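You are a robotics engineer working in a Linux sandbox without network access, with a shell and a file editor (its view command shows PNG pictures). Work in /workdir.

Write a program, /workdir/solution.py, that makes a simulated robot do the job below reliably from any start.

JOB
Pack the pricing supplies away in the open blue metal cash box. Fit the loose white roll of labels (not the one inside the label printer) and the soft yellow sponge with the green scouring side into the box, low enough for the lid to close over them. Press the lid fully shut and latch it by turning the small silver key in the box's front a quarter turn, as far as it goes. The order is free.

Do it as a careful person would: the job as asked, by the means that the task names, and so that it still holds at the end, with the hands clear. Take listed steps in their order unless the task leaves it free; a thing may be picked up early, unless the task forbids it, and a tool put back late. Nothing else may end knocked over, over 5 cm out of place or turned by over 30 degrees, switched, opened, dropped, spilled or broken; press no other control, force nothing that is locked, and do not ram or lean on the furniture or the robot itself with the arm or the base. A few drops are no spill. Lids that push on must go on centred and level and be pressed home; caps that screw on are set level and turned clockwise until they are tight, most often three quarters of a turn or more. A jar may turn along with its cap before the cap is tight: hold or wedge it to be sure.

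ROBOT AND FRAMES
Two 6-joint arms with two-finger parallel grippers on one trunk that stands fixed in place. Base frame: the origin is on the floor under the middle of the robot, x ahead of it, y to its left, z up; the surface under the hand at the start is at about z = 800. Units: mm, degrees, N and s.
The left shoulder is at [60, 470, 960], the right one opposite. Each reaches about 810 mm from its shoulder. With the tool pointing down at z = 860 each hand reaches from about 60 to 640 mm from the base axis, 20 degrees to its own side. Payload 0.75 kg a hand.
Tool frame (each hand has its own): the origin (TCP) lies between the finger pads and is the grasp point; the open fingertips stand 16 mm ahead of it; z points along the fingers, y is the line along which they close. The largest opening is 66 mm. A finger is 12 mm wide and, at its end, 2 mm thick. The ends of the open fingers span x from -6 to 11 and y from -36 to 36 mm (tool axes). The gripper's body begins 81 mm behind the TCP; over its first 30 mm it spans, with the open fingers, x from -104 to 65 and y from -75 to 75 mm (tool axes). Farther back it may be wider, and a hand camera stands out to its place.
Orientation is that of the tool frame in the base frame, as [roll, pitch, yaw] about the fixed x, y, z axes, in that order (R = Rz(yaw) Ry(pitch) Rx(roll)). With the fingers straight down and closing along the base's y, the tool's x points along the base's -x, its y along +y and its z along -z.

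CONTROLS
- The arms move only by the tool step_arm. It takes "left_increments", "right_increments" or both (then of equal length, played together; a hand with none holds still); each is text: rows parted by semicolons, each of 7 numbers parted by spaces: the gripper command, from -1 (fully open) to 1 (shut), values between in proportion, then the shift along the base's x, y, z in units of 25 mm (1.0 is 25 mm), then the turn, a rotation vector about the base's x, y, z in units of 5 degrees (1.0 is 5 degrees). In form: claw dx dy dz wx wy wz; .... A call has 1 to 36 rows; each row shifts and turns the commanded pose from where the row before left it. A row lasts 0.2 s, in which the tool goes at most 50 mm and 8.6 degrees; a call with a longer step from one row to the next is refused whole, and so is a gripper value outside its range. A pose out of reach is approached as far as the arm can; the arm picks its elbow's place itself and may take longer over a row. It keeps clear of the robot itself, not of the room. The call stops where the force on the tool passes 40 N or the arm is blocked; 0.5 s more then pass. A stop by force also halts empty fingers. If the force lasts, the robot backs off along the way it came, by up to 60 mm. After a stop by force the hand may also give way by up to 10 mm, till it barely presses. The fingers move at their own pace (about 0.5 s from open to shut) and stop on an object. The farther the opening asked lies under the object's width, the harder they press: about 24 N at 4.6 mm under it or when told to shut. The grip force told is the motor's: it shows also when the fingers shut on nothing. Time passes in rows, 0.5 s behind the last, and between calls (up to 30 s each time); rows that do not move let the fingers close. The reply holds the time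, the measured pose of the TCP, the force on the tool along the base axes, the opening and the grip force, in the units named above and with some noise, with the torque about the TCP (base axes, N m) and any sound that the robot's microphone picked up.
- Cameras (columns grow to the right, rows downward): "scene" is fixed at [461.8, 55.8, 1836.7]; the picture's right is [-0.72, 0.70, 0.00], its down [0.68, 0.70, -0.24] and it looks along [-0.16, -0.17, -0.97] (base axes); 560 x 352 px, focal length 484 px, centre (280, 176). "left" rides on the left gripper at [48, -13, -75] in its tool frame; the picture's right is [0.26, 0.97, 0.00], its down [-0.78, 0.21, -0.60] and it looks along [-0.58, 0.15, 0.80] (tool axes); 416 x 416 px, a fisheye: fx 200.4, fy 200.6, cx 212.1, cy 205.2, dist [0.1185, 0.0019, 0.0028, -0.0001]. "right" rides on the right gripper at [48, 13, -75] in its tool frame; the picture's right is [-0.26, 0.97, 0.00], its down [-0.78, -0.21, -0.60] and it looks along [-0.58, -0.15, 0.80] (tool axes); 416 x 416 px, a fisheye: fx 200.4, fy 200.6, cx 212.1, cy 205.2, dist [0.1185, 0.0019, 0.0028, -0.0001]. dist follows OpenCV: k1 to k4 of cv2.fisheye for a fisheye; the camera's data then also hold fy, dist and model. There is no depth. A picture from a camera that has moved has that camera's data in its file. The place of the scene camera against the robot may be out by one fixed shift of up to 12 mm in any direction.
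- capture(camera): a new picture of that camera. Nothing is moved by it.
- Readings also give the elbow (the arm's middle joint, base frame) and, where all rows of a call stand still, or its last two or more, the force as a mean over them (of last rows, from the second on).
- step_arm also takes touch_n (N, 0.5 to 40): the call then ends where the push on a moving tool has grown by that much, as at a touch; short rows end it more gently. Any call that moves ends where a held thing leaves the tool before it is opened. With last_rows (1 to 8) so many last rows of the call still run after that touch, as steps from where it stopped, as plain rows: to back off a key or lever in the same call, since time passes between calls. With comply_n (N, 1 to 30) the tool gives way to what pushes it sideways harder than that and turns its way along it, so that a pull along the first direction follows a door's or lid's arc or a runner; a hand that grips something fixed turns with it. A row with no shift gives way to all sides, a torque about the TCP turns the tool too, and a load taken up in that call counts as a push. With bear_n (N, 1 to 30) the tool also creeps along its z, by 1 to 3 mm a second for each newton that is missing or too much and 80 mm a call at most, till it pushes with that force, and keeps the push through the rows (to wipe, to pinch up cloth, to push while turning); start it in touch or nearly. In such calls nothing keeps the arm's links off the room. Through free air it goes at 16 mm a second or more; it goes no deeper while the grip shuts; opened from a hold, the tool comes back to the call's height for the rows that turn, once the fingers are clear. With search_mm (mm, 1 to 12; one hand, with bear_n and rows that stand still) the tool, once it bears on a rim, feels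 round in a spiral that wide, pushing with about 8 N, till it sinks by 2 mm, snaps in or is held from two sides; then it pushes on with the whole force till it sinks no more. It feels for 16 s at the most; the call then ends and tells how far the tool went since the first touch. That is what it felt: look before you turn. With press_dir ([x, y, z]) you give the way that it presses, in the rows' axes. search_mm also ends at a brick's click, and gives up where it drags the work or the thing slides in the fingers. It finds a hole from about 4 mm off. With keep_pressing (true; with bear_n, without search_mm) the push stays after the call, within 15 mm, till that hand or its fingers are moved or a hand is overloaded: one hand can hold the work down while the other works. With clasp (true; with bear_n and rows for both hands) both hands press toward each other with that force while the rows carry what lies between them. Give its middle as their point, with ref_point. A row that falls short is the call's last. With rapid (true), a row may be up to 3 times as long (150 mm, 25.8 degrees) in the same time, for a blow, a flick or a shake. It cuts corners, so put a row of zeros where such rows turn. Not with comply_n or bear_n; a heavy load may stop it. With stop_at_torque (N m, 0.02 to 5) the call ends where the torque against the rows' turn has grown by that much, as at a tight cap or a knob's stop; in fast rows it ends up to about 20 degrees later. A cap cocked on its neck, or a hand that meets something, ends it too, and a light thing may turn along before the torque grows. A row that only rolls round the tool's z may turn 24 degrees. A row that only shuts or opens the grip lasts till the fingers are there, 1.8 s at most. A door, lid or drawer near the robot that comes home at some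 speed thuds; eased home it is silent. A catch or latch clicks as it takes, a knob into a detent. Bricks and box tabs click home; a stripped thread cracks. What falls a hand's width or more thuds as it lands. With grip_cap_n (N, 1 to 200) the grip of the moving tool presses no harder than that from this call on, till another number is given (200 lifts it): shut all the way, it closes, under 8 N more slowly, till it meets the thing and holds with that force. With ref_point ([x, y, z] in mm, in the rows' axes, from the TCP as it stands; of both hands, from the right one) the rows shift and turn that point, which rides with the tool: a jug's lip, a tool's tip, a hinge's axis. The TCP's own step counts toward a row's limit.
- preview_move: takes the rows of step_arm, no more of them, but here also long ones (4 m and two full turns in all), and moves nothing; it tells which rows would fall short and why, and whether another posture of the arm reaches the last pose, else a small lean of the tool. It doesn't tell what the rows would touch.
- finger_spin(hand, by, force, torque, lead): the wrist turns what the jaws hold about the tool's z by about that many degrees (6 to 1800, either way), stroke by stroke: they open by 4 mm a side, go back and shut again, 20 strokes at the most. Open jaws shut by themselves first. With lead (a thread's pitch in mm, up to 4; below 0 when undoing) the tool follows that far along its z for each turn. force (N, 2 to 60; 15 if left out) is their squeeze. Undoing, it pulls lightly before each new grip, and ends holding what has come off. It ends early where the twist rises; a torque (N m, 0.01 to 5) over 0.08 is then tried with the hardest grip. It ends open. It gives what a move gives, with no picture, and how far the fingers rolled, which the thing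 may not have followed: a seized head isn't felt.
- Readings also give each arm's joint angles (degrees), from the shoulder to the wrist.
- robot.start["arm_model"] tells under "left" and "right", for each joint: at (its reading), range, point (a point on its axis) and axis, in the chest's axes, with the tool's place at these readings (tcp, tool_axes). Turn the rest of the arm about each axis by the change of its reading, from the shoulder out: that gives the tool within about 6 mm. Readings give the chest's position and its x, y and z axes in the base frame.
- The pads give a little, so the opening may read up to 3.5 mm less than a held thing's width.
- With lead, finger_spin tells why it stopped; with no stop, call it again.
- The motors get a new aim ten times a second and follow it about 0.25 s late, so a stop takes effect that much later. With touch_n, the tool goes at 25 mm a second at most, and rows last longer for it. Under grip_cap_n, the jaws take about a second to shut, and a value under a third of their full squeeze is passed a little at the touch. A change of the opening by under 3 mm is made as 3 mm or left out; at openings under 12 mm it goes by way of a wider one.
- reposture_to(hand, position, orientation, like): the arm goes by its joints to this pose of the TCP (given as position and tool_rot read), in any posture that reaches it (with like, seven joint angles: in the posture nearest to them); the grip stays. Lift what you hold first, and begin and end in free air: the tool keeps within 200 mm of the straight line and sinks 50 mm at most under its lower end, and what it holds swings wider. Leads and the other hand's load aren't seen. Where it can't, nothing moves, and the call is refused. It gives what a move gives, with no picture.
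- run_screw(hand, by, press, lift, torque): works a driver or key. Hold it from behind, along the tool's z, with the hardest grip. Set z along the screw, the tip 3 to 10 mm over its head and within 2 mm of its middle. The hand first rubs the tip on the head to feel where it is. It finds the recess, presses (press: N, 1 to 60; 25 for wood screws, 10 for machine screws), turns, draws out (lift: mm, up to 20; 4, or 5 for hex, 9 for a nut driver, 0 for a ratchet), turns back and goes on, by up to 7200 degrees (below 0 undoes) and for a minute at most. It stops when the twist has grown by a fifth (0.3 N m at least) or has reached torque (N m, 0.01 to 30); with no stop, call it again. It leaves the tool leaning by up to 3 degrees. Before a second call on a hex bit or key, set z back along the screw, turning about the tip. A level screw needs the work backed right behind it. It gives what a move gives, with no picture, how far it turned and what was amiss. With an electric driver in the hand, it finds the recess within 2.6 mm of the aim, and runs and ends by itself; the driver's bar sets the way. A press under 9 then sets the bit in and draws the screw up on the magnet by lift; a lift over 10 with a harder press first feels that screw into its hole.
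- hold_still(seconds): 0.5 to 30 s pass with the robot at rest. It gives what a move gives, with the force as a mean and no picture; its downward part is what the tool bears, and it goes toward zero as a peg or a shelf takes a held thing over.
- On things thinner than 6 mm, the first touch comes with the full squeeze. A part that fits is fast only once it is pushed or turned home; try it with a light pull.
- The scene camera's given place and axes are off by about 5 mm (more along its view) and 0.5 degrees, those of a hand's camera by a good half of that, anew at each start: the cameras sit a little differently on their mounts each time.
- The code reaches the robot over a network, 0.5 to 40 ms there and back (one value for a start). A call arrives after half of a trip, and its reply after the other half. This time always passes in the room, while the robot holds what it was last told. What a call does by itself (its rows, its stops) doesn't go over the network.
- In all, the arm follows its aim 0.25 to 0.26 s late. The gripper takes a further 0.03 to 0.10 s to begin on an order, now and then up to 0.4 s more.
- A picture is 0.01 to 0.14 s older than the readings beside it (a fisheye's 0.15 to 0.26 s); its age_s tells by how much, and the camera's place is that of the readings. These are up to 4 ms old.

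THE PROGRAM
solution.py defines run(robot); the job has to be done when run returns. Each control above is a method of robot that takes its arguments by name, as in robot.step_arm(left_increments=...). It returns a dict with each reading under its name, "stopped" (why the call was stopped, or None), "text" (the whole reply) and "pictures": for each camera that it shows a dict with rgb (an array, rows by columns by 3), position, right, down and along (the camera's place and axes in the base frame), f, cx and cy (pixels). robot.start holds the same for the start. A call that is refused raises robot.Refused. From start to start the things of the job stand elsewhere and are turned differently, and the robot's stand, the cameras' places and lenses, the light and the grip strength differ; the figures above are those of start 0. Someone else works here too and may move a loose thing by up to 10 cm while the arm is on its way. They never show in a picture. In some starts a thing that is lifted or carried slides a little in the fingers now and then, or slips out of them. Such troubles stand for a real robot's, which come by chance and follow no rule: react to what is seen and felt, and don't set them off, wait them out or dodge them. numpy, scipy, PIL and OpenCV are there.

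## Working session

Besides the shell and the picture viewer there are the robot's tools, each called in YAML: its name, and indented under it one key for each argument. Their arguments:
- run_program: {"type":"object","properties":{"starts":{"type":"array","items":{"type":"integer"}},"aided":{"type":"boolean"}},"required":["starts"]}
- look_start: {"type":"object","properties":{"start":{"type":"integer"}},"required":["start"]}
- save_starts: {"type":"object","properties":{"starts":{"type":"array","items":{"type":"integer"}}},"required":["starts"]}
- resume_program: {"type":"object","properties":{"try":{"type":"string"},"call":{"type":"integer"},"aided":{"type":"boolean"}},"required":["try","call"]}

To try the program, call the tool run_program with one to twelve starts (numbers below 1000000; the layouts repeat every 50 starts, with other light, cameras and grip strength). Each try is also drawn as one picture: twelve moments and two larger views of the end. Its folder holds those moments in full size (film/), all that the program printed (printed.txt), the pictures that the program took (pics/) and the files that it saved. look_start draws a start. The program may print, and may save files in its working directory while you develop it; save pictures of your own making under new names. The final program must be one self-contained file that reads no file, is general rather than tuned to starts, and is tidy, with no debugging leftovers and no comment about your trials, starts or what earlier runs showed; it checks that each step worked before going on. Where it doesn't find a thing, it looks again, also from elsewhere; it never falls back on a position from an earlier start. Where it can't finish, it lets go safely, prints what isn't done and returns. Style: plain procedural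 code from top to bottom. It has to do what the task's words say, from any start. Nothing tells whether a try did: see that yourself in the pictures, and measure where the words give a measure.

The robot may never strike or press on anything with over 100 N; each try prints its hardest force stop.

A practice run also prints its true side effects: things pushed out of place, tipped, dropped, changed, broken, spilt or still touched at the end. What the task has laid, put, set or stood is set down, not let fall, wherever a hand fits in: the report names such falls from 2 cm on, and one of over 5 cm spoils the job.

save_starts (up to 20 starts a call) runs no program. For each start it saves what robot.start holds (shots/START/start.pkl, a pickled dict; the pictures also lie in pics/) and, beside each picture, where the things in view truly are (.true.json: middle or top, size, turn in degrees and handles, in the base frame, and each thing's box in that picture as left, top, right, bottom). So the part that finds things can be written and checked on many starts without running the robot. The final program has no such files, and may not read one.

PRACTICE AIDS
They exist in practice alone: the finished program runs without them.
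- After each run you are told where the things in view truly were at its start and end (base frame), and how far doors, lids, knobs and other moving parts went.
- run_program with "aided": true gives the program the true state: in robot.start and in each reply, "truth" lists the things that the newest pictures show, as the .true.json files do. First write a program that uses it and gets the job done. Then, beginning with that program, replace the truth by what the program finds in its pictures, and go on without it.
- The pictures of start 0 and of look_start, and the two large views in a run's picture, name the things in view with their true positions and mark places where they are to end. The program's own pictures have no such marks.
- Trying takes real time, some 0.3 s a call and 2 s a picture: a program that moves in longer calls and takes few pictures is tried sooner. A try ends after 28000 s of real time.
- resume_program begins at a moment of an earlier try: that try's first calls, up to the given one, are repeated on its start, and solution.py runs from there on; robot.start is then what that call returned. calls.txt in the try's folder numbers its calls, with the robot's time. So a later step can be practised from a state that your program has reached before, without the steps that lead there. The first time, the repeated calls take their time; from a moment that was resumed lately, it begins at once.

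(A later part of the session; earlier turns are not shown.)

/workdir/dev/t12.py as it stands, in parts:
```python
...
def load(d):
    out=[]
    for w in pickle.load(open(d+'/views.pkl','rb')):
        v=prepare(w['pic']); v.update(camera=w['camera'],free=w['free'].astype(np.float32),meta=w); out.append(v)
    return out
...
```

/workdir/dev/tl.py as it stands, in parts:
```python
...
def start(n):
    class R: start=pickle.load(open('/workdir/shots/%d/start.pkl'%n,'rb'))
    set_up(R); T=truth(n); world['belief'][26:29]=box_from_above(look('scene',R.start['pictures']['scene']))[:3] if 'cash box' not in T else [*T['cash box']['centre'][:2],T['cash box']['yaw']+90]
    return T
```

```bash
cd /workdir; sed -n '15,200p' runs/023_start1/trace.txt | cut -c1-220
```

```text
#26 > pack (roll) t=49
  #26 > locate (roll) t=49
    #27 < box_from_above (scene:14) = [477.3  -1.2  -0.1 800. ] | R(454,-204,831) S(396,205,816) B(471,0,828) L105.0 K-0.0
    #27 < find_thing (roll, scene:14) = [459.1 -208.3 803.5 y0] h62 | R(454,-204,831) S(396,205,816) B(471,0,828) L105.0 K-0.0
    #27 < find_thing (sponge, scene:14) = [401.1 205.5 803.5 y52] h31 | R(454,-204,831) S(396,205,816) B(471,0,828) L105.0 K-0.0
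  #27 < locate  = None | R(454,-204,831) S(396,205,816) B(471,0,828) L105.0 K-0.0
  #27 > pick_up (roll) t=49
    #27 < plan_carry (roll) = (right, [2.2 0.0 40.3 y180], spots_in_box) | R(454,-204,831) S(396,205,816) B(471,0,828) L105.0 K-0.0
    #27 > home_in (right, roll, [2.2 0.0 40.3 y180]) t=49
      #30 < find_thing (roll, right:15) = [458.6 -206.9 803.5 y0] h62 | R(454,-204,831) S(396,205,816) B(471,0,828) L105.0 K-0.0
      #33 < find_thing (roll, right:16) = [457.4 -206.1 803.5 y0] h62 | R(454,-204,831) S(396,205,816) B(471,0,828) L105.0 K-0.0
      #35 < find_thing (roll, right:17) = [456.8 -206.5 803.5 y0] h62 | R(454,-204,831) S(396,205,816) B(471,0,828) L105.0 K-0.0
    #36 < home_in  = [456.8 -206.5 803.5 y20] | R(454,-204,831) S(396,205,816) B(471,0,828) L105.0 K-0.0
    #37 line right p [ 457.9 -205.4  843.5] err [-1.   0.3 -0.3] rot [-0.  -0.1  0.2] q [36. 26. 97. -5. 46. 18.] F [3.  1.6 5.8] w 65.9 g 0.0
    #38 fingers right 0 20 -> 57.3 18.7
    #39 line right p [ 457.7 -204.5  911.6] err [-1.1  1.2 -4.2] rot [-0.2  0.7 -0.2] q [36. 21. 91. -5. 58. 17.] F [ -0.7  -0.2 -10.1] w 57.3 g 18.1
  #39 < pick_up  = None | R(455,-203,902) S(396,205,816) B(471,0,828) L105.0 K-0.0
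  #39 > put_down (right) t=67
    #41 < sight_box (right:18) = [477.9 -1.4 802.4 y-0] | R(468,-59,904) S(396,205,816) B(471,0,828) L105.0 K-0.0
    #42 line right p [473.  -58.5 914.4] err [-0.3  1.4  3.1] rot [0.2 0.3 0.5] q [ 43.  43.  52.   6.  75. -33.] F [17.3 17.   1.3] w 57.3 g 18.9
    #43 line right p [473.1 -61.3 904.5] err [-0.2 -1.4 -6.9] rot [-0.5  0.1  0. ] q [ 43.  43.  54.   5.  73. -33.] F [21.9 20.4 -1. ] w 57.3 g 18.6
    #44 line right p [473.  -59.  872.7] err [-0.3  0.9  5.4] rot [ 0.3 -0.1  0. ] q [ 43.  45.  58.   6.  67. -34.] F [3.5 3.8 4.9] w 57.3 g 18.2
    #45 line right p [472.7 -59.4 845.2] err [-0.6  0.4  2.9] rot [ 0.6 -0.2  0. ] q [ 43.  46.  61.   6.  63. -35.] F [4.2 4.1 7.3] w 57.3 g 18.9
    #48 < find_thing (roll, right:19) = [473.7 -57.1 803.5 y0] h62 | R(468,-57,835) S(396,205,816) B(471,0,828) L105.0 K-0.0
  #48 < put_down  = None | R(468,-57,835) S(396,205,816) B(471,0,828) L105.0 K-0.0
#48 < pack  = None | R(468,-57,835) S(396,205,816) B(471,0,828) L105.0 K-0.0
#48 > pack (sponge) t=81
  #48 > locate (sponge) t=81
    #50 < box_from_above (scene:20) = [477.4  -1.2  -0.1 799.8] | R(468,-57,835) S(396,205,816) B(471,0,828) L105.0 K-0.0
    #50 < find_thing (roll, scene:20) = [473.4 -59.4 803.5 y0] h62 | R(468,-57,835) S(396,205,816) B(471,0,828) L105.0 K-0.0
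    #50 < find_thing (sponge, scene:20) = [401.0 205.3 803.5 y52] h31 | R(468,-57,835) S(396,205,816) B(471,0,828) L105.0 K-0.0
  #50 < locate  = None | R(468,-57,835) S(396,205,816) B(471,0,828) L105.0 K-0.0
  #50 > pick_up (sponge) t=85
    #50 < plan_carry (sponge) = (left, [-33.9 -18.9 24.0 y-135], spots_in_box) | R(468,-57,835) S(396,205,816) B(471,0,828) L105.0 K-0.0
    #50 > home_in (left, sponge, [-33.9 -18.9 24.0 y-135]) t=85
      #54 < find_thing (sponge, left:21) = [401.7 206.1 803.5 y52] h31 | R(468,-57,835) S(396,205,816) B(471,0,828) L105.0 K-0.0
      #57 < find_thing (sponge, left:22) = [402.6 205.0 803.5 y52] h31 | R(468,-57,835) S(396,205,816) B(471,0,828) L105.0 K-0.0
      #59 < find_thing (sponge, left:23) = [401.7 205.4 803.5 y52] h31 | R(468,-57,835) S(396,205,816) B(471,0,828) L105.0 K-0.0
    #60 < home_in  = [401.7 205.4 803.5 y-128] | R(468,-57,835) S(396,205,816) B(471,0,828) L105.0 K-0.0
    #61 line left p [407.3 243.2 827.4] err [-0.4 -0.5 -0.2] rot [-0.2  0.  -0.2] q [ 33.  24. 103.   1.  54. -47.] F [ 2.4 -2.6  5.7] w 65.9 g 0.0
    #62 fingers left 0 6 -> 26.0 3.7
    #63 line left p [409.5 242.8 911.4] err [ 1.8 -0.9 -0.1] rot [-0.3 -0.1  0.1] q [ 33.  16.  97.   1.  68. -47.] F [-1.2 -0.1 -9.2] w 23.1 g 2.8
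  #63 < pick_up  = None | R(468,-57,835) S(398,205,901) B(471,0,828) L105.0 K-0.0
  #63 > put_down (left) t=105
    #65 < sight_box (left:24) = [477.8 -2.1 802.6 y-0] | R(468,-57,835) S(483,47,900) B(471,0,828) L105.0 K-0.0
    #66 line left p [449.2  45.  852.3] err [-0.5 -1.3  0.9] rot [ 0.1  0.2 -0. ] q [47. 54. 42.  0. 85. 65.] F [ 4.4 -4.   6.3] w 23.1 g 4.4
    #67 line left p [450.4  45.9 827.7] err [ 0.7 -0.4  1.3] rot [-0.4 -0.2 -0. ] q [47. 55. 46.  0. 80. 65.] F [ 5.9 -7.   7.4] w 23.1 g 4.2
    #70 < find_thing (sponge, left:25) = [496.0 46.1 803.5 y150] h31 | R(468,-57,835) S(487,47,820) B(471,0,828) L105.0 K-0.0
  #70 < put_down  = None | R(468,-57,835) S(487,47,820) B(471,0,828) L105.0 K-0.0
#70 < pack  = None | R(468,-57,835) S(487,47,820) B(471,0,828) L105.0 K-0.0
#70 > lower_lid () t=121
  #70 < best_lid_way () = (left, (82, 21)) | R(468,-57,835) S(487,47,820) B(471,0,828) L105.0 K-0.0
  #72 < sight_box (left:26) = [477.5 -1.3 803.0 y-0] | R(468,-57,835) S(487,47,820) B(471,0,828) L105.0 K-0.0
  #75 < sight_box (left:27) = [474.6 -1.1 801.6 y-0] | R(468,-57,835) S(487,47,820) B(471,0,828) L105.0 K-0.0
  #77 line left p [450.5 109.2 915.3] err [ 5.8 -2.7  2.4] rot [-1.2 -0.1  0.8] q [ 26.  28. 108. 101.  54. -17.] F [ 2.3 -3.2  5.1] w 48.1 g 1.3
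  #78 line left p [440.2 110.1 890.4] err [ 5.7 -1.6  2. ] rot [-1.5 -0.3  1.2] q [ 26.  30. 111. 106.  55. -36.] F [ 1.5 -1.1  3.6] w 48.1 g 1.2
  #79 CALL left  None ['heard: thud']
  #79 line left p [438.8 135.1 893.4] err [ 7.9 -2.3  5.1] rot [-2.  -0.7  1.5] q [ 23.  28. 114. 105.  57. -38.] F [11.7 -6.9 -9.2] w 47.7 g 0.0
  #80 line left p [434.2 169.2 905. ] err [ 8.  -1.9  6.6] rot [-2.  -0.9  1.4] q [ 18.  25. 118. 101.  60. -38.] F [12.4 -5.5 -9.1] w 47.7 g 0.2
  #84 < lid_stands_open (left:28) = False | R(468,-57,835) S(487,47,820) B(471,0,828) L-0.0 K-0.0
#84 < lower_lid  = None | R(468,-57,835) S(487,47,820) B(471,0,828) L-0.0 K-0.0
#84 > press_lid () t=157
  #86 < sight_box (left:29) = [477.1 -0.7 801.6 y-0] | R(468,-57,835) S(487,47,820) B(471,0,828) L-0.0 K-0.0
  #88 < sight_box (left:30) = [477.1 -0.4 800.6 y-0] | R(468,-57,835) S(487,47,820) B(471,0,828) L-0.0 K-0.0
  #89 fingers left 0 200 -> 0.0 19.6
  #91 line left p [415.5  44.7 899.9] err [-0.7 -0.2 14. ] rot [-0.5 -0.9 -0.2] q [52. 40. 60. -7. 76. 57.] F [ 5.3 -7.7 21.9] w 0.0 g 20.2
#92 < press_lid  = None | R(468,-57,835) S(487,47,820) B(471,0,828) L-0.0 K-0.0
#92 > latch () t=169
  #92 > read_key () t=169
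    #95 < sight_box (left:31) = [478.5 -0.2 801.0 y-0] | R(468,-57,835) S(487,47,820) B(471,0,828) L-0.0 K-0.0
    #95 < key_angle (left:31, [478.5 -0.2 801.0 y-0]) = 0 | R(468,-57,835) S(487,47,820) B(471,0,828) L-0.0 K-0.0
  #95 < read_key  = 0 | R(468,-57,835) S(487,47,820) B(471,0,828) L-0.0 K-0.0
  #95 > twist_key (0) t=174
    #95 < best_pinch (0) = (right, 76, 45) | R(468,-57,835) S(487,47,820) B(471,0,828) L-0.0 K-0.0
    #98 < sight_box (right:32) = [477.5 -0.9 801.7 y-0] | R(468,-57,835) S(487,47,820) B(471,0,828) L-0.0 K-0.0
    #100 < sight_box (right:33) = [477.1 -0.7 801.9 y-0] | R(468,-57,835) S(487,47,820) B(471,0,828) L-0.0 K-0.0
    #106 fingers right 0 200 -> 2.3 24.5
    #107 line right p [368.4  -2.7 836.6] err [ 0.2 -0.8 -1.1] rot [-0.5 -0.   0.4] q [ 59.  39.  77. -10.  49.  65.] F [10.  16.5  0.2] w 2.3 g 24.7
    #108 line right p [368.5  -3.3 836.2] err [ 0.2  0.1 -0.9] rot [-0.6  0.2  0.4] q [57. 34. 87. -1. 33. 59.] F [ 9.5 14.4 -0.1] w 2.3 g 24.3
    #109 line right p [368.4  -3.9 835.4] err [ 0.2  1.1 -1. ] rot [-0.3  0.3  0.7] q [54. 32. 96. 23. 19. 37.] F [10.7 11.9 -0.3] w 2.3 g 25.0
    #110 line right p [366.3  -0.8 833.6] err [-1.9  5.5 -1.7] rot [1.2 0.3 0.6] q [ 52.  32. 104.  94.  15. -31.] F [-0.1  0.9  1.5] w 2.3 g 25.3
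    #111 fingers right 16 200 -> 16.4 0.1
    #112 line right p [360.1 -17.9 861.9] err [-0.9  8.9  6. ] rot [1.7 0.1 1.1] q [ 51.  26. 108.  89.  16. -27.] F [ 7.7 11.  -9.5] w 16.4 g 0.0
  #113 < twist_key  = None | R(465,-52,835) S(486,52,820) B(469,5,828) L-0.0 K46.0
  #113 > read_key () t=204
    #116 < sight_box (right:34) = [476.7 3.1 801.4 y-1] | R(465,-52,835) S(486,52,820) B(469,5,828) L-0.0 K46.0
    #116 < key_angle (right:34, [476.7 3.1 801.4 y-1]) = 45 | R(465,-52,835) S(486,52,820) B(469,5,828) L-0.0 K46.0
  #116 < read_key  = 45 | R(465,-52,835) S(486,52,820) B(469,5,828) L-0.0 K46.0
  #116 > flatten_key (18) t=211
    #119 < sight_box (left:35) = [475.3 3.1 801.7 y-1] | R(465,-52,835) S(486,52,820) B(469,5,828) L-0.0 K46.0
    #121 < sight_box (left:36) = [476.2 0.7 801.4 y-2] | R(465,-52,835) S(486,52,820) B(469,5,828) L-0.0 K46.0
    #122 fingers left 0 200 -> 0.0 18.4
    #127 line left p [363.   -5.3 852.9] err [ 1.6 -1.3  5.7] rot [-0.4 -0.3 -0.1] q [ 65.  41.  71. -26.  60. -12.] F [ 1.4 -4.   6.3] w 0.0 g 18.6
    #128 line left p [363.9  -7.4 851.8] err [ 2.5 -2.5 12.6] rot [-1.1 -1.  -0.2] q [ 65.  41.  72. -27.  59. -10.] F [ 2.9 -7.9 13. ] w 0.0 g 18.6
    #129 line left p [363.7  -9.1 849.5] err [ 2.4 -3.2 18.3] rot [-1.5 -1.1 -0.7] q [ 65.  41.  72. -27.  58. -11.] F [ 0.2 -1.  14.9] w 0.0 g 18.9
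    #130 line left p [363.8 -10.6 845.7] err [ 2.5 -4.6 20.5] rot [-1.8 -1.1 -0.6] q [ 65.  42.  72. -27.  58. -10.] F [-9.9 20.8 13. ] w 0.0 g 18.6
  #131 < flatten_key  = None | R(465,-52,835) S(486,52,820) B(469,5,828) L-0.0 K89.4
  #131 > read_key () t=243
    #134 < sight_box (left:37) = [477.3 4.2 801.2 y-1] | R(465,-52,835) S(486,52,820) B(469,5,828) L-0.0 K89.4
    #134 < key_angle (left:37, [477.3 4.2 801.2 y-1]) = 89 | R(465,-52,835) S(486,52,820) B(469,5,828) L-0.0 K89.4
  #134 < read_key  = 89 | R(465,-52,835) S(486,52,820) B(469,5,828) L-0.0 K89.4
#134 < latch  = None | R(465,-52,835) S(486,52,820) B(469,5,828) L-0.0 K89.4
#134 > withdraw (left) t=251
#137 < withdraw  = None | R(465,-52,835) S(486,52,820) B(469,5,828) L-0.0 K89.4
#137 > withdraw (right) t=258
#137 < withdraw  = None | R(465,-52,835) S(486,52,820) B(469,5,828) L-0.0 K89.4
#137 END t=258 cpu 9 R(465,-52,835) S(486,52,820) B(469,5,828) L-0.0 K89.4
```

View /workdir/runs/023_start1/film.png

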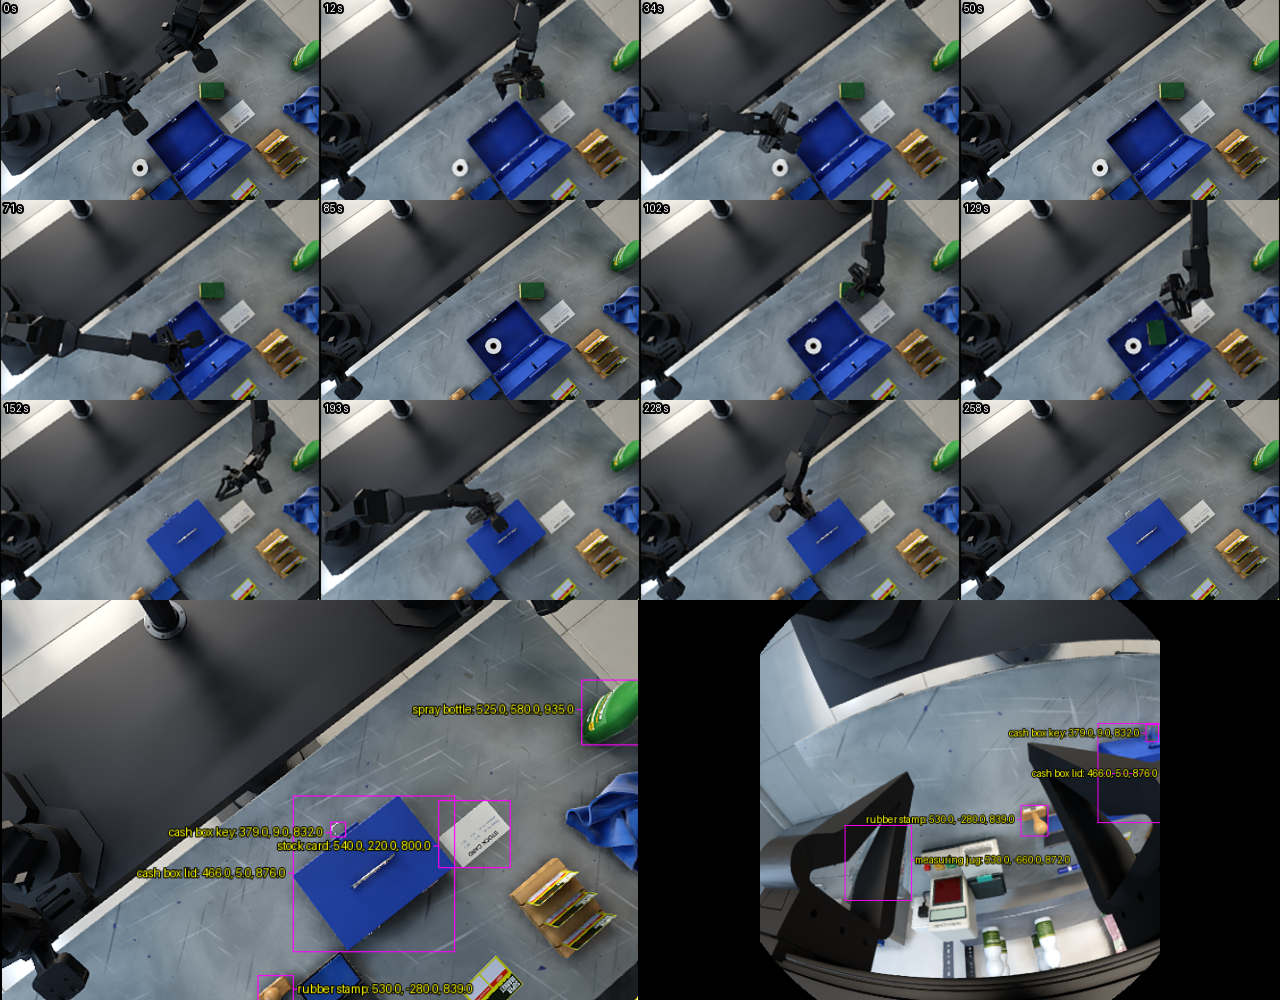

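```bash
cd /workdir; cat > dev/s.py <<'EOF'
import sys,glob,re
for pat in sys.argv[1:]:
  for d in sorted(glob.glob('/workdir/runs/%s*'%pat),key=lambda d:(d.split('/')[-1][:3],int(re.findall(r'start(\d+)',d)[0]))):
    try: L=open(d+'/trace.txt').read().split('\n')
    except OSError: print(d,'no trace'); continue
    o=[]
    for l in L:
        l=l.strip(); n=l.split(' ')[0]
        if 'TROUBLE' in l: 
            t=l.split('TROUBLE')[1].strip()
            if not o or t not in o[-1]: o.append('%s!%s'%(n,t))
        elif 'STOP' in l: o.append('%s STOP %s'%(n,l.split('STOP')[1][:50]))
        elif 'CALL' in l and 'thud' not in l: o.append(n+l.split('None')[1][:40])
        elif 'thud' in l: o.append(n+'thud')
        elif '< plan_carry' in l: o.append(l.split('(')[1][0]+':'+l.split('= (')[1][0]+('~' if 'between' in l else ''))
        elif '< key_angle' in l: o.append('K%s/%s'%(l.split(') = ')[1].split(' ')[0],l.split(' K')[-1] if ' K' in l else ''))
        elif '< best_pinch' in l: o.append(l.split(' = ')[1].split(' |')[0].replace(' ',''))
        elif '< sight_box' in l and '= None' in l: o.append(n+'nobox')
        elif '< find_thing' in l and '= None' in l: o.append(n+'no'+l.split('(')[1].split(':')[0].replace(', ','/'))
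        elif re.search(r'fingers \w+ 0 6 ',l): o.append('w'+l.split('-> ')[1].replace(' ','/'))
        elif 'END' in l: o.append(l.split('END')[1])
        elif 'Traceback' in l: o.append('CRASH')
    print(d.split('/')[-1],' '.join(o))
EOF
python3 dev/s.py 023
```

```text
023_start1 r:r s:l w26.0/3.7 #79thud K0/-0.0 (right,76,45) K45/46.0 K89/89.4  t=258 cpu 9 R(465,-52,835) S(486,52,820) B(469,5,828) L-0.0 K89.4
023_start5 r:r s:l w22.0/4.1 #87thud K0/-0.0 (right,76,45) K44/44.9 K45/45.4 K72/70.4 K90/90.0  t=339 cpu 11 R(470,-59,835) S(482,27,820) B(471,1,828) L-0.0 K90.0
```

run_program:
  starts: [0,2,3,4,7,16,18,22]
  aided: true

```text
start 0: the program ran to its end; ended at 924 s after 449 calls; force stops 8, the hardest at 45 N; side effects: none; picture: runs/024_start0/film.png
truly, at the start (base frame, mm): label roll middle [416.0, -276.0, 831.0], turned -35.0 degrees; cash box top [478.0, -50.0, 803.0], turned -90.0 degrees; sponge middle [322.0, 188.0, 816.0]; cash box lid middle [601.0, -50.0, 933.0], turned to 105.0 degrees (shut 0.0, open 105.0); cash box key middle [381.0, -46.0, 826.0], turned to -0.0 degrees (shut 0.0, open 90.0); cash box middle [471.0, -50.0, 828.0], turned -90.0 degrees; rubber stamp middle [530.0, -330.0, 839.0], turned -90.0 degrees; stock card middle [540.0, 170.0, 800.0], turned -90.0 degrees; ink pad middle [620.0, -240.0, 808.0], turned -90.0 degrees
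truly, at the end (base frame, mm): cash box lid middle [477.0, -75.0, 876.0], turned to -0.0 degrees (shut 0.0, open 105.0); cash box key middle [392.0, -86.0, 832.0], turned to 90.0 degrees (shut 0.0, open 90.0); spray bottle middle [525.0, 530.0, 935.0], turned -70.0 degrees; rubber stamp middle [530.0, -330.0, 839.0], turned -90.0 degrees
truly, parts that move: cash box lid turns from 0 (shut) to 105 (open) degrees: 105 at the start, -0 to 105 on the way, -0 at the end; cash box key turns from 0 (shut) to 90 (open) degrees: -0 at the start, -0 to 90 on the way, 90 at the end; spray bottle trigger turns from 0 (shut) to 20 (open) degrees: -0 at the start, -0 to -0 on the way, -0 at the end; print key slides from 0 (shut) to 3 (open) mm: -0 at the start, -0 to -0 on the way, -0 at the end; label station lid turns from 0 (shut) to 105 (open) degrees: -0 at the start, -0 to -0 on the way, -0 at the end; clear key slides from 0 (shut) to 3 (open) mm: -0 at the start, -0 to -0 on the way, -0 at the end; power slider slides from 0 (shut) to 16 (open) mm: 0 at the start, 0 to 0 on the way, 0 at the end
Trying again, since the key doesn't go to its stop.
Trying again, since the key doesn't go to its stop.
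Trying again, since the key doesn't go to its stop.
The roll and the sponge are in the box, the lid is shut and the key is turned.

start 2: the program ran to its end; ended at 800 s after 386 calls; force stops 8, the hardest at 40 N; side effects: none; picture: runs/024_start2/film.png
truly, at the start (base frame, mm): label roll middle [285.0, -427.0, 831.0], turned -98.0 degrees; cash box top [498.0, -91.0, 803.0], turned -86.0 degrees; sponge middle [311.0, 179.0, 816.0]; cash box lid middle [621.0, -82.0, 933.0], turned to 105.0 degrees (shut 0.0, open 105.0); cash box key middle [401.0, -93.0, 826.0], turned to -0.0 degrees (shut 0.0, open 90.0); rubber stamp middle [530.0, -380.0, 839.0], turned -90.0 degrees; cash box middle [490.0, -91.0, 828.0], turned -86.0 degrees; stock card middle [540.0, 120.0, 800.0], turned -90.0 degrees; ink pad middle [620.0, -290.0, 808.0], turned -90.0 degrees
truly, at the end (base frame, mm): cash box lid middle [491.0, -122.0, 876.0], turned to -0.0 degrees (shut 0.0, open 105.0); cash box key middle [407.0, -139.0, 832.0], turned to 90.0 degrees (shut 0.0, open 90.0); spray bottle middle [525.0, 480.0, 935.0], turned -70.0 degrees; rubber stamp middle [530.0, -380.0, 839.0], turned -90.0 degrees
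truly, parts that move: cash box lid turns from 0 (shut) to 105 (open) degrees: 105 at the start, -0 to 105 on the way, -0 at the end; cash box key turns from 0 (shut) to 90 (open) degrees: -0 at the start, -0 to 90 on the way, 90 at the end; spray bottle trigger turns from 0 (shut) to 20 (open) degrees: -0 at the start, -0 to -0 on the way, -0 at the end; label station lid turns from 0 (shut) to 105 (open) degrees: -0 at the start, -0 to -0 on the way, -0 at the end; print key slides from 0 (shut) to 3 (open) mm: -0 at the start, -0 to -0 on the way, -0 at the end; clear key slides from 0 (shut) to 3 (open) mm: -0 at the start, -0 to -0 on the way, -0 at the end
Trying again, since the key doesn't go to its stop.
Trying again, since the key doesn't go to its stop.
The roll and the sponge are in the box, the lid is shut and the key is turned.

start 3: the program ran to its end; ended at 307 s after 165 calls; force stops 0; side effects: none; picture: runs/024_start3/film.png
truly, at the start (base frame, mm): label roll middle [446.0, -361.0, 831.0], turned 164.0 degrees; cash box top [478.0, 0.0, 803.0], turned -90.0 degrees; sponge middle [263.0, 238.0, 816.0]; cash box lid middle [601.0, 0.0, 933.0], turned to 105.0 degrees (shut 0.0, open 105.0); cash box key middle [381.0, 4.0, 826.0], turned to -0.0 degrees (shut 0.0, open 90.0); cash box middle [471.0, 0.0, 828.0], turned -90.0 degrees; rubber stamp middle [530.0, -280.0, 839.0], turned -90.0 degrees; stock card middle [540.0, 220.0, 800.0], turned -90.0 degrees
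truly, at the end (base frame, mm): label roll middle [465.0, -53.0, 835.0], turned -141.0 degrees; cash box lid middle [467.0, 5.0, 876.0], turned to -0.0 degrees (shut 0.0, open 105.0); cash box key middle [381.0, 8.0, 832.0], turned to 90.0 degrees (shut 0.0, open 90.0); spray bottle middle [525.0, 580.0, 935.0], turned -70.0 degrees; rubber stamp middle [530.0, -280.0, 839.0], turned -90.0 degrees; stock card middle [540.0, 220.0, 800.0], turned -90.0 degrees; measuring jug middle [530.0, -660.0, 872.0], turned 10.0 degrees
truly, parts that move: cash box lid turns from 0 (shut) to 105 (open) degrees: 105 at the start, -0 to 105 on the way, -0 at the end; cash box key turns from 0 (shut) to 90 (open) degrees: -0 at the start, -0 to 90 on the way, 90 at the end; spray bottle trigger turns from 0 (shut) to 20 (open) degrees: -0 at the start, -0 to -0 on the way, -0 at the end; print key slides from 0 (shut) to 3 (open) mm: -0 at the start, -0 to -0 on the way, -0 at the end; clear key slides from 0 (shut) to 3 (open) mm: -0 at the start, -0 to -0 on the way, -0 at the end; power slider slides from 0 (shut) to 16 (open) mm: 0 at the start, 0 to 0 on the way, 0 at the end; label station lid turns from 0 (shut) to 105 (open) degrees: -0 at the start, -0 to -0 on the way, -0 at the end
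The roll and the sponge are in the box, the lid is shut and the key is turned.

start 4: the program ran to its end; ended at 704 s after 357 calls; force stops 5, the hardest at 44 N; side effects: none; picture: runs/024_start4/film.png
truly, at the start (base frame, mm): label roll middle [315.0, -258.0, 831.0], turned -150.0 degrees; cash box top [478.0, -100.0, 803.0], turned -90.0 degrees; sponge middle [472.0, 244.0, 816.0]; cash box lid middle [601.0, -100.0, 933.0], turned to 105.0 degrees (shut 0.0, open 105.0); cash box key middle [381.0, -96.0, 826.0], turned to -0.0 degrees (shut 0.0, open 90.0); cash box middle [470.0, -100.0, 828.0], turned -90.0 degrees; stock card middle [540.0, 120.0, 800.0], turned -90.0 degrees; rubber stamp middle [530.0, -380.0, 839.0], turned -90.0 degrees
truly, at the end (base frame, mm): cash box lid middle [472.0, -144.0, 876.0], turned to -0.0 degrees (shut 0.0, open 105.0); cash box key middle [388.0, -161.0, 832.0], turned to 90.0 degrees (shut 0.0, open 90.0); spray bottle trigger middle [513.0, 514.0, 1025.0], turned to -0.0 degrees (shut 0.0, open 20.0); spray bottle middle [525.0, 480.0, 935.0], turned -70.0 degrees; rubber stamp middle [530.0, -380.0, 839.0], turned -90.0 degrees; cash box middle [476.0, -143.0, 828.0], turned -77.0 degrees
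truly, parts that move: cash box lid turns from 0 (shut) to 105 (open) degrees: 105 at the start, -0 to 105 on the way, -0 at the end; cash box key turns from 0 (shut) to 90 (open) degrees: -0 at the start, -0 to 90 on the way, 90 at the end; spray bottle trigger turns from 0 (shut) to 20 (open) degrees: -0 at the start, -0 to -0 on the way, -0 at the end; print key slides from 0 (shut) to 3 (open) mm: -0 at the start, -0 to -0 on the way, -0 at the end; label station lid turns from 0 (shut) to 105 (open) degrees: -0 at the start, -0 to -0 on the way, -0 at the end
Trying again, since the key doesn't go to its stop.
Trying again, since the key doesn't go to its stop.
The roll and the sponge are in the box, the lid is shut and the key is turned.

start 7: the program ran to its end; ended at 282 s after 159 calls; force stops 0; side effects: none; picture: runs/024_start7/film.png
truly, at the start (base frame, mm): label roll middle [394.0, -129.0, 831.0], turned -174.0 degrees; cash box top [528.0, 50.0, 803.0], turned -90.0 degrees; sponge middle [506.0, 380.0, 816.0]; cash box lid middle [651.0, 50.0, 933.0], turned to 105.0 degrees (shut 0.0, open 105.0); cash box key middle [431.0, 54.0, 826.0], turned to -0.0 degrees (shut 0.0, open 90.0); cash box middle [521.0, 50.0, 828.0], turned -90.0 degrees
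truly, at the end (base frame, mm): cash box lid middle [516.0, 51.0, 876.0], turned to -0.0 degrees (shut 0.0, open 105.0); cash box key middle [430.0, 53.0, 832.0], turned to 90.0 degrees (shut 0.0, open 90.0); measuring jug middle [580.0, -610.0, 872.0], turned 10.0 degrees; spray bottle middle [575.0, 630.0, 935.0], turned -70.0 degrees
truly, parts that move: cash box lid turns from 0 (shut) to 105 (open) degrees: 105 at the start, 0 to 105 on the way, -0 at the end; cash box key turns from 0 (shut) to 90 (open) degrees: -0 at the start, -0 to 90 on the way, 90 at the end; spray bottle trigger turns from 0 (shut) to 20 (open) degrees: -0 at the start, -0 to -0 on the way, -0 at the end; label station lid turns from 0 (shut) to 105 (open) degrees: -0 at the start, -0 to -0 on the way, -0 at the end
Trying again, since the fingers did not go down beside the roll.
The roll and the sponge are in the box, the lid is shut and the key is turned.

start 16: the program ran to its end; ended at 296 s after 165 calls; force stops 0; side effects: none; picture: runs/024_start16/film.png
truly, at the start (base frame, mm): label roll middle [348.0, -234.0, 831.0], turned -113.0 degrees; cash box top [526.0, 104.0, 803.0], turned -90.0 degrees; sponge middle [278.0, 273.0, 816.0]; cash box lid middle [649.0, 105.0, 933.0], turned to 105.0 degrees (shut 0.0, open 105.0); cash box key middle [429.0, 108.0, 826.0], turned to -0.0 degrees (shut 0.0, open 90.0); rubber stamp middle [530.0, -180.0, 839.0], turned -90.0 degrees; cash box middle [519.0, 104.0, 828.0], turned -90.0 degrees; stock card middle [540.0, 320.0, 800.0], turned -90.0 degrees
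truly, at the end (base frame, mm): label roll middle [531.0, 42.0, 835.0], turned -174.0 degrees; cash box lid middle [514.0, 105.0, 876.0], turned to -0.0 degrees (shut 0.0, open 105.0); cash box key middle [428.0, 107.0, 832.0], turned to 90.0 degrees (shut 0.0, open 90.0); measuring jug middle [530.0, -560.0, 872.0], turned 10.0 degrees; stock card middle [540.0, 320.0, 800.0], turned -90.0 degrees; spray bottle trigger middle [512.0, 714.0, 1025.0], turned to -0.0 degrees (shut 0.0, open 20.0); power slider middle [601.0, -479.0, 856.0], slid to 0.0 (shut 0.0, open 16.0); print key middle [612.0, -416.0, 852.0], slid to -0.0 (shut 0.0, open 3.0); clear key middle [612.0, -448.0, 852.0], slid to -0.0 (shut 0.0, open 3.0); rubber stamp middle [530.0, -180.0, 839.0], turned -90.0 degrees; spray bottle middle [525.0, 680.0, 935.0], turned -70.0 degrees
truly, parts that move: cash box lid turns from 0 (shut) to 105 (open) degrees: 105 at the start, -0 to 105 on the way, -0 at the end; cash box key turns from 0 (shut) to 90 (open) degrees: -0 at the start, -0 to 90 on the way, 90 at the end; print key slides from 0 (shut) to 3 (open) mm: -0 at the start, -0 to -0 on the way, -0 at the end; clear key slides from 0 (shut) to 3 (open) mm: -0 at the start, -0 to -0 on the way, -0 at the end; power slider slides from 0 (shut) to 16 (open) mm: 0 at the start, 0 to 0 on the way, 0 at the end; spray bottle trigger turns from 0 (shut) to 20 (open) degrees: -0 at the start, -0 to -0 on the way, -0 at the end; label station lid turns from 0 (shut) to 105 (open) degrees: -0 at the start, -0 to -0 on the way, -0 at the end
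The roll and the sponge are in the box, the lid is shut and the key is turned.

start 18: the program ran to its end; ended at 377 s after 194 calls; force stops 0; side effects: none; picture: runs/024_start18/film.png
truly, at the start (base frame, mm): label roll middle [371.0, -166.0, 831.0], turned 2.0 degrees; cash box top [528.0, -50.0, 803.0], turned -90.0 degrees; sponge middle [313.0, 192.0, 816.0]; cash box lid middle [651.0, -50.0, 933.0], turned to 105.0 degrees (shut 0.0, open 105.0); cash box key middle [431.0, -46.0, 826.0], turned to -0.0 degrees (shut 0.0, open 90.0); cash box middle [521.0, -50.0, 828.0], turned -90.0 degrees; rubber stamp middle [580.0, -330.0, 839.0], turned -90.0 degrees
truly, at the end (base frame, mm): cash box lid middle [524.0, -43.0, 876.0], turned to -0.0 degrees (shut 0.0, open 105.0); cash box key middle [438.0, -39.0, 832.0], turned to 90.0 degrees (shut 0.0, open 90.0); spray bottle trigger middle [562.0, 564.0, 1025.0], turned to -0.0 degrees (shut 0.0, open 20.0); spray bottle middle [575.0, 530.0, 935.0], turned -70.0 degrees; rubber stamp middle [580.0, -330.0, 839.0], turned -90.0 degrees
truly, parts that move: cash box lid turns from 0 (shut) to 105 (open) degrees: 105 at the start, -0 to 105 on the way, -0 at the end; cash box key turns from 0 (shut) to 90 (open) degrees: -0 at the start, -0 to 90 on the way, 90 at the end; spray bottle trigger turns from 0 (shut) to 20 (open) degrees: -0 at the start, -0 to -0 on the way, -0 at the end; label station lid turns from 0 (shut) to 105 (open) degrees: -0 at the start, -0 to -0 on the way, -0 at the end
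The roll and the sponge are in the box, the lid is shut and the key is turned.

start 22: the program ran to its end; ended at 207 s after 103 calls; force stops 6, the hardest at 40 N; side effects: none; picture: runs/024_start22/film.png
truly, at the start (base frame, mm): label roll middle [424.0, -252.0, 831.0], turned 44.0 degrees; cash box top [565.0, 126.0, 803.0], turned -93.0 degrees; sponge middle [379.0, 261.0, 816.0]; cash box lid middle [688.0, 119.0, 933.0], turned to 105.0 degrees (shut 0.0, open 105.0); cash box key middle [468.0, 135.0, 826.0], turned to -0.0 degrees (shut 0.0, open 90.0); measuring jug middle [530.0, -560.0, 872.0], turned 10.0 degrees; power slider middle [601.0, -479.0, 856.0], slid to 0.0 (shut 0.0, open 16.0); clear key middle [612.0, -448.0, 852.0], slid to -0.0 (shut 0.0, open 3.0); print key middle [612.0, -416.0, 852.0], slid to -0.0 (shut 0.0, open 3.0)
truly, at the end (base frame, mm): label roll middle [424.0, -252.0, 831.0], turned 44.0 degrees; cash box top [565.0, 126.0, 803.0], turned -93.0 degrees; sponge middle [379.0, 261.0, 816.0]; cash box lid middle [688.0, 119.0, 933.0], turned to 105.0 degrees (shut 0.0, open 105.0); cash box key middle [468.0, 135.0, 826.0], turned to -0.0 degrees (shut 0.0, open 90.0); measuring jug middle [530.0, -560.0, 872.0], turned 10.0 degrees; stock card middle [540.0, 320.0, 800.0], turned -90.0 degrees; power slider middle [601.0, -479.0, 856.0], slid to 0.0 (shut 0.0, open 16.0); print key middle [612.0, -416.0, 852.0], slid to -0.0 (shut 0.0, open 3.0); spray bottle middle [525.0, 680.0, 935.0], turned -70.0 degrees; clear key middle [612.0, -448.0, 852.0], slid to -0.0 (shut 0.0, open 3.0); rubber stamp middle [530.0, -180.0, 839.0], turned -90.0 degrees
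truly, parts that move: cash box lid turns from 0 (shut) to 105 (open) degrees: 105 at the start, 105 to 105 on the way, 105 at the end; cash box key turns from 0 (shut) to 90 (open) degrees: -0 at the start, -0 to -0 on the way, -0 at the end; power slider slides from 0 (shut) to 16 (open) mm: 0 at the start, 0 to 0 on the way, 0 at the end; clear key slides from 0 (shut) to 3 (open) mm: -0 at the start, -0 to -0 on the way, -0 at the end; print key slides from 0 (shut) to 3 (open) mm: -0 at the start, -0 to -0 on the way, -0 at the end; spray bottle trigger turns from 0 (shut) to 20 (open) degrees: -0 at the start, -0 to -0 on the way, -0 at the end
Trying again, since the right arm was stopped: stopped in row 3 (right hand): the force on the tool passed its limit at 40 N (the readings are from after the stop); the commanded pose is now the measured one.
Trying again, since the right arm was stopped: stopped in row 3 (right hand): the force on the tool passed its limit at 40 N (the readings are from after the stop); the commanded pose is now the measured one.
Trying again, since the right arm was stopped: stopped in row 3 (right hand): the force on the tool passed its limit at 40 N (the readings are from after the stop); the commanded pose is now the measured one.
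Trying again, since the right arm was stopped: stopped in row 3 (right hand): the force on the tool passed its limit at 40 N (the readings are from after the stop); the commanded pose is now the measured one.
Trying again, since the right arm was stopped: stopped in row 3 (right hand): the force on the tool passed its limit at 40 N (the readings are from after the stop); the commanded pose is now the measured one.
Giving up, since the right arm was stopped: stopped in row 3 (right hand): the force on the tool passed its limit at 40 N (the readings are from after the stop); the commanded pose is now the measured one. Not done: find the box, pack the roll, pack the sponge, lower the lid, press the lid shut, turn the key.
```

```bash
cd /workdir; python3 dev/s.py 024 | sed 's/stopped in row/row/g; s/ hand): the force on the to/F/g'
```

```text
024_start0 r:r #42nobox s:l w21.4/3.7 #81thud K-1/-0.0 (right,76,45) K45/45.2 K45/45.4 K47/46.6 K31/30.7 #182 STOP  row 14 (right hand): the force on the  K29/30.9 #196 STOP  row 15 (right hand): the force on the  #197!the key doesn't go to its stop K31/31.1 K30/31.2 K30/31.4 #244 STOP  row 16 (right hand): the force on the  K30/31.6 #258 STOP  row 15 (right hand): the force on the  K30/31.9 #273 STOP  row 16 (right hand): the force on the  K31/32.4 #288 STOP  row 16 (right hand): the force on the  #289!the key doesn't go to its stop K33/32.8 K32/33.0 K32/33.3 #340 STOP  row 16 (right hand): the force on the  K33/33.6 K17/17.9 (right,76,45) #378nobox K42/42.2 #390!the key doesn't go to its stop K24/24.2 (right,76,45) #417nobox K42/42.9 K43/43.8 #442 STOP  row 14 (right hand): the force on the  K90/90.0  t=924 cpu 23 R(476,-113,835) S(473,-26,820) B(481,-74,828) L-0.0 K90.0
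024_start2 r:r #43nobox s:l~ w27.3/3.5 #70nobox s:r w26.2/3.7 #116thud K-1/-0.0 (right,76,45) K44/44.8 K44/45.1 K36/38.3 K31/30.5 #210 STOP  row 16 (right hand): the force on the  #211thud K30/31.2 #227 STOP  row 17 (right hand): the force on the  #228!the key doesn't go to its stop K31/32.0 #250 STOP  row 13 (right hand): the force on the  K31/32.1 #265 STOP  row 14 (right hand): the force on the  K31/32.7 #283 STOP  row 15 (right hand): the force on the  K32/33.7 #298 STOP  row 16 (right hand): the force on the  K34/34.6 K26/28.2 (right,76,45) #335!the key doesn't go to its stop K43/43.9 K45/46.0 #365 STOP  row 14 (right hand): the force on the  K49/50.1 #379 STOP  row 12 (right hand): the force on the  K90/90.0  t=800 cpu 21 R(499,-172,835) S(504,-75,820) B(494,-121,828) L-0.0 K90.0
024_start3 r:r s:l w24.1/4.2 #88thud K0/-0.0 (right,76,45) K45/45.5 K54/54.6 K91/90.0  t=307 cpu 9 R(465,-53,835) S(486,36,820) B(470,5,828) L-0.0 K90.0
024_start4 r:r #43nobox s:l~ w23.9/3.9 #68nobox s:r w24.7/3.6 #108thud K0/-0.0 (right,76,45) K44/45.0 K44/45.3 #179 STOP  row 12 (right hand): the force on the  K43/43.2 #194 STOP  row 13 (right hand): the force on the  K42/43.8 K25/35.3 (right,76,45) #236!the key doesn't go to its stop K45/42.8 K41/42.1 #268 STOP  row 14 (right hand): the force on the  K41/43.6 K23/30.3 (right,76,45) #305nobox K42/43.3 #315 STOP  row 14 (right hand): the force on the  #316thud K44/45.3 #330 STOP  row 16 (right hand): the force on the  #331!the key doesn't go to its stop #338nobox K59/59.8 K90/90.0  t=704 cpu 19 R(476,-180,835) S(479,-73,820) B(476,-143,828) L-0.0 K90.0
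024_start7 r:l #42!the fingers did not go down beside the roll r:l #66nobox s:l w20.8/3.6 #106thud K-1/-0.0 (left,44,40) K38/38.8 K90/90.0  t=282 cpu 11 R(532,-14,835) S(539,101,820) B(519,51,828) L-0.0 K90.0
024_start16 r:r~ #43nobox r:l s:l w24.4/4.3 #109thud K-1/-0.0 (left,60,50) K48/48.8 K89/90.0  t=296 cpu 11 R(531,42,835) S(528,136,820) B(517,105,828) L-0.0 K90.0
024_start18 r:r s:l~ w28.6/3.9 s:r w29.9/4.0 #112thud K-1/-0.0 (right,76,45) K44/44.9 K47/47.4 K55/55.8 K90/90.0  t=376 cpu 14 R(522,-102,835) S(548,4,820) B(528,-43,828) L-0.0 K90.0
024_start22 #17 STOP  row 3 (right hand): the force on the t #17!the right arm was stopped: row 3 (rightFol passed its limit at 40 N (the readings are from after the stop); the commanded pose is now the measured one #34 STOP  row 3 (right hand): the force on the t #34!the right arm was stopped: row 3 (rightFol passed its limit at 40 N (the readings are from after the stop); the commanded pose is now the measured one #51 STOP  row 3 (right hand): the force on the t #51!the right arm was stopped: row 3 (rightFol passed its limit at 40 N (the readings are from after the stop); the commanded pose is now the measured one #68 STOP  row 3 (right hand): the force on the t #68!the right arm was stopped: row 3 (rightFol passed its limit at 40 N (the readings are from after the stop); the commanded pose is now the measured one #85 STOP  row 3 (right hand): the force on the t #85!the right arm was stopped: row 3 (rightFol passed its limit at 40 N (the readings are from after the stop); the commanded pose is now the measured one #102 STOP  row 3 (right hand): the force on the t #102!the right arm was stopped: row 3 (rightFol passed its limit at 40 N (the readings are from after the stop); the commanded pose is now the measured one  t=208 cpu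 6 R(424,-252,831) S(379,261,816) B(557,126,828) L105.0 K-0.0
```

```bash
cd /workdir; cat > dev/c.py <<'EOF'
import sys,pickle,numpy as np
np.set_printoptions(precision=0,suppress=True,linewidth=200)
L=pickle.load(open('/workdir/runs/%s/log.pkl'%sys.argv[1],'rb'))
for a in sys.argv[2:]:
    lo,hi=(list(map(int,a.split('-')))*2)[:2] if '-' in a else (int(a),int(a))
    for i in range(lo,hi+1):
        n,k,r=L[i]
        if n!='step_arm': print(i,n,k); continue
        h='left' if 'left_increments' in k else 'right'; rows=np.array([list(map(float,x.split())) for x in k[h+'_increments'].split(';')])
        print(i,h,len(rows),'maxstep %.0f %.1f'%(np.linalg.norm(rows[:,1:4],axis=1).max()*25,np.linalg.norm(rows[:,4:],axis=1).max()*5),'p',np.array(r[h+'_position']),'q',np.array(r[h+'_joint angles'])[[0,1,3,4,5,6]],'F',np.array(r[h+'_force']),'w',r[h+'_width'],(r['stopped'] or '')[:18])
EOF
python3 dev/c.py 024_start22 14-18; python3 dev/c.py 024_start0 179-184 194-197; python3 dev/c.py 024_start4 176-180; grep -n -A22 "> flatten_key" runs/024_start0/trace.txt | grep "line\|flatten" | head -24 | cut -c1-170
```

```text
14 left 14 maxstep 23 7.1 p [ 233.  409. 1064.] q [ 21. -33. 119.  -2.  95.  19.] F [10. -2.  6.] w 66.0 
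15 right 18 maxstep 37 2.2 p [466.  34. 997.] q [53. 46. 34. -7. 72. 38.] F [-20. -29.  -9.] w 66.0 
16 capture {'camera': 'right'}
17 right 10 maxstep 20 7.5 p [463.  34. 996.] q [53. 45. 38. -7. 69. 30.] F [-22. -29.  -8.] w 66.0 stopped in row 3 (
18 right 19 maxstep 34 2.4 p [ 245. -394. 1087.] q [ 23. -32. 114.  -0.  95.  21.] F [10.  7.  7.] w 66.0 
179 right 8 maxstep 7 0.5 p [364. -72. 851.] q [ 61.  30.  91. -27.  51. -14.] F [-2.  1. 14.] w 0.0 
180 right 8 maxstep 5 0.3 p [365. -71. 851.] q [ 61.  30.  92. -28.  50. -13.] F [-1.  3. 23.] w 0.0 
181 right 10 maxstep 12 1.4 p [366. -71. 850.] q [ 61.  30.  92. -29.  49. -12.] F [-7. -5. 29.] w 0.0 
182 right 17 maxstep 20 2.0 p [372. -67. 852.] q [ 60.  30.  92. -30.  46. -11.] F [ 2.  0. -0.] w 0.0 stopped in row 14 
183 right 12 maxstep 21 2.5 p [350. -70. 898.] q [ 63.  25.  89. -26.  58. -14.] F [ 2.  0. -8.] w 0.0 
184 right 3 maxstep 0 0.0 p [349. -69. 901.] q [ 63.  25.  89. -26.  58. -15.] F [ 0.  2. -8.] w 66.0 
194 right 8 maxstep 5 0.7 p [368. -68. 851.] q [ 61.  31.  90. -28.  50. -12.] F [-4. -3. 19.] w 0.0 
195 right 10 maxstep 12 1.4 p [369. -67. 850.] q [ 61.  31.  91. -29.  49. -12.] F [-3.  3. 29.] w 0.0 
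196 right 17 maxstep 21 2.3 p [375. -63. 852.] q [ 60.  30.  91. -30.  47. -10.] F [ 0. -1. -0.] w 0.0 stopped in row 15 
197 right 12 maxstep 21 2.0 p [350. -69. 899.] q [ 62.  25.  89. -24.  58. -17.] F [ 4.  4. -8.] w 0.0 
176 right 8 maxstep 8 0.8 p [358. -97. 852.] q [ 61.  26. 100. -34.  46. -11.] F [-2. -2. 12.] w 0.0 
177 right 7 maxstep 3 0.5 p [360. -95. 852.] q [ 61.  26. 100. -34.  45. -10.] F [-2.  0. 21.] w 0.0 
178 right 10 maxstep 12 1.3 p [361. -94. 852.] q [ 61.  26. 101. -36.  44.  -9.] F [-5. -2. 29.] w 0.0 
179 right 13 maxstep 20 2.1 p [358. -94. 838.] q [ 61.  27. 101. -36.  43.  -8.] F [ 0.  1. -9.] w 0.0 stopped in row 12 
180 right 14 maxstep 22 2.8 p [349. -90. 918.] q [ 63.  19.  97. -32.  53. -12.] F [ 0.  0. -9.] w 0.0 
104:  #122 > flatten_key (18) t=221
108-    #133 line right p [367.8 -51.2 851.8] err [0.9 0.4 5.6] rot [ 0.5 -0.5 -0. ] q [ 62.  33.  87. -27.  53. -11.] F [1.6 2.6 7.3] w 0.0 g 19.3
109-    #134 line right p [368.6 -49.9 851.5] err [ 1.8  2.7 13.3] rot [ 1.2 -1.1  0.5] q [ 62.  33.  87. -27.  52. -11.] F [ 0.9  5.4 17.7] w 0.0 g 18.8
110-    #135 line right p [369.5 -49.  851.7] err [ 2.7  4.5 21.5] rot [ 1.7 -1.7  0.4] q [ 62.  33.  88. -28.  52. -10.] F [-5.7 -7.5 20.3] w 0.0 g 19.0
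111-    #136 line right p [369.8 -48.4 851.8] err [ 3.   5.1 27.5] rot [ 2.1 -1.9  0.5] q [ 62.  32.  88. -29.  51.  -9.] F [-6.1 -7.1 25.5] w 0.0 g 18.6
112-  #137 < flatten_key  = None | R(471,-108,835) S(471,-20,820) B(470,-48,828) L-0.0 K45.4
117:  #140 > flatten_key (23) t=256
121-    #148 line right p [368.3 -52.6 851.8] err [ 1.3 -1.1  5.4] rot [ 0.2 -0.6  0.1] q [ 62.  33.  87. -27.  54. -11.] F [-1.  -0.5 10.3] w 0.0 g 17.5
122-    #149 line right p [369.6 -51.8 851.4] err [ 2.5  0.6 13.1] rot [ 0.6 -1.2  0.5] q [ 62.  33.  87. -28.  53. -11.] F [-0.3  4.5 20. ] w 0.0 g 17.1
123-    #150 line right p [370.3 -50.7 851.7] err [ 3.3  2.7 21.3] rot [ 1.1 -1.7  0.5] q [ 62.  33.  87. -28.  52. -10.] F [-6.  -6.2 23.1] w 0.0 g 17.5
124-    #151 line right p [372.2 -48.9 851.6] err [ 5.2  4.5 32.2] rot [ 2.1 -2.2  0.5] q [ 62.  33.  88. -29.  51.  -9.] F [-8.1 -9.4 31.5] w 0.0 g 17.7
125-  #152 < flatten_key  = None | R(471,-107,835) S(471,-20,820) B(471,-47,828) L-0.0 K46.6
130:  #155 > flatten_key (28) t=288
134-    #164 line right p [368.1 -49.7 851.7] err [0.6 1.  5.3] rot [ 0.2 -0.6  0.5] q [ 62.  33.  86. -27.  54. -11.] F [ 1.2  5.4 12.7] w 0.0 g 18.4
135-    #165 line right p [369.1 -48.9 851.8] err [ 1.7  2.7 13.3] rot [ 0.6 -1.1  0.7] q [ 62.  33.  86. -27.  53. -11.] F [-1.8  1.5 18.2] w 0.0 g 18.1
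136-    #166 line right p [370.2 -47.7 851.3] err [ 2.8  4.9 20.9] rot [ 1.2 -1.8  1.1] q [ 62.  33.  87. -28.  52. -10.] F [-2.5  2.4 26.3] w 0.0 g 17.8
137-    #167 line right p [366.  -45.6 824.1] err [-1.5  7.   9.7] rot [ 1.4 -0.8  1.1] q [ 62.  36.  88. -29.  49.  -9.] F [-0.3  3.3  9.7] w 0.0 g 18.0
138-  #168 < flatten_key  = None | R(473,-116,835) S(469,-29,820) B(470,-57,828) L-0.0 K30.7
143:  #171 > flatten_key (33) t=323
147-    #179 line right p [367.4 -66.  853.5] err [ 0.9 -0.9  7.3] rot [ 0.2 -0.3 -0. ] q [ 61.  30.  91. -27.  51. -14.] F [-1.2  1.3 14.3] w 0.0 g 18.8
148-    #180 line right p [368.8 -64.9 853.2] err [ 2.3  1.2 15. ] rot [ 0.8 -1.3  0.3] q [ 61.  30.  92. -28.  50. -13.] F [-1.6  2.  22.3] w 0.0 g 19.1
149-    #181 line right p [369.4 -64.6 852.8] err [ 2.9  2.5 22.6] rot [ 1.3 -1.6  0.5] q [ 61.  30.  92. -29.  49. -12.] F [-6.8 -5.  28.8] w 0.0 g 18.7
151-    #182 line right p [374.8 -60.6 855.2] err [ 8.3  6.4 46. ] rot [ 3.3 -2.9  0.8] q [ 60.  30.  92. -30.  46. -11.] F [ 1.6  0.4 -0.3] w 0.0 g 0.1
152-  #183 < flatten_key  = None | R(474,-115,835) S(471,-28,820) B(471,-55,828) L-0.0 K30.9
```

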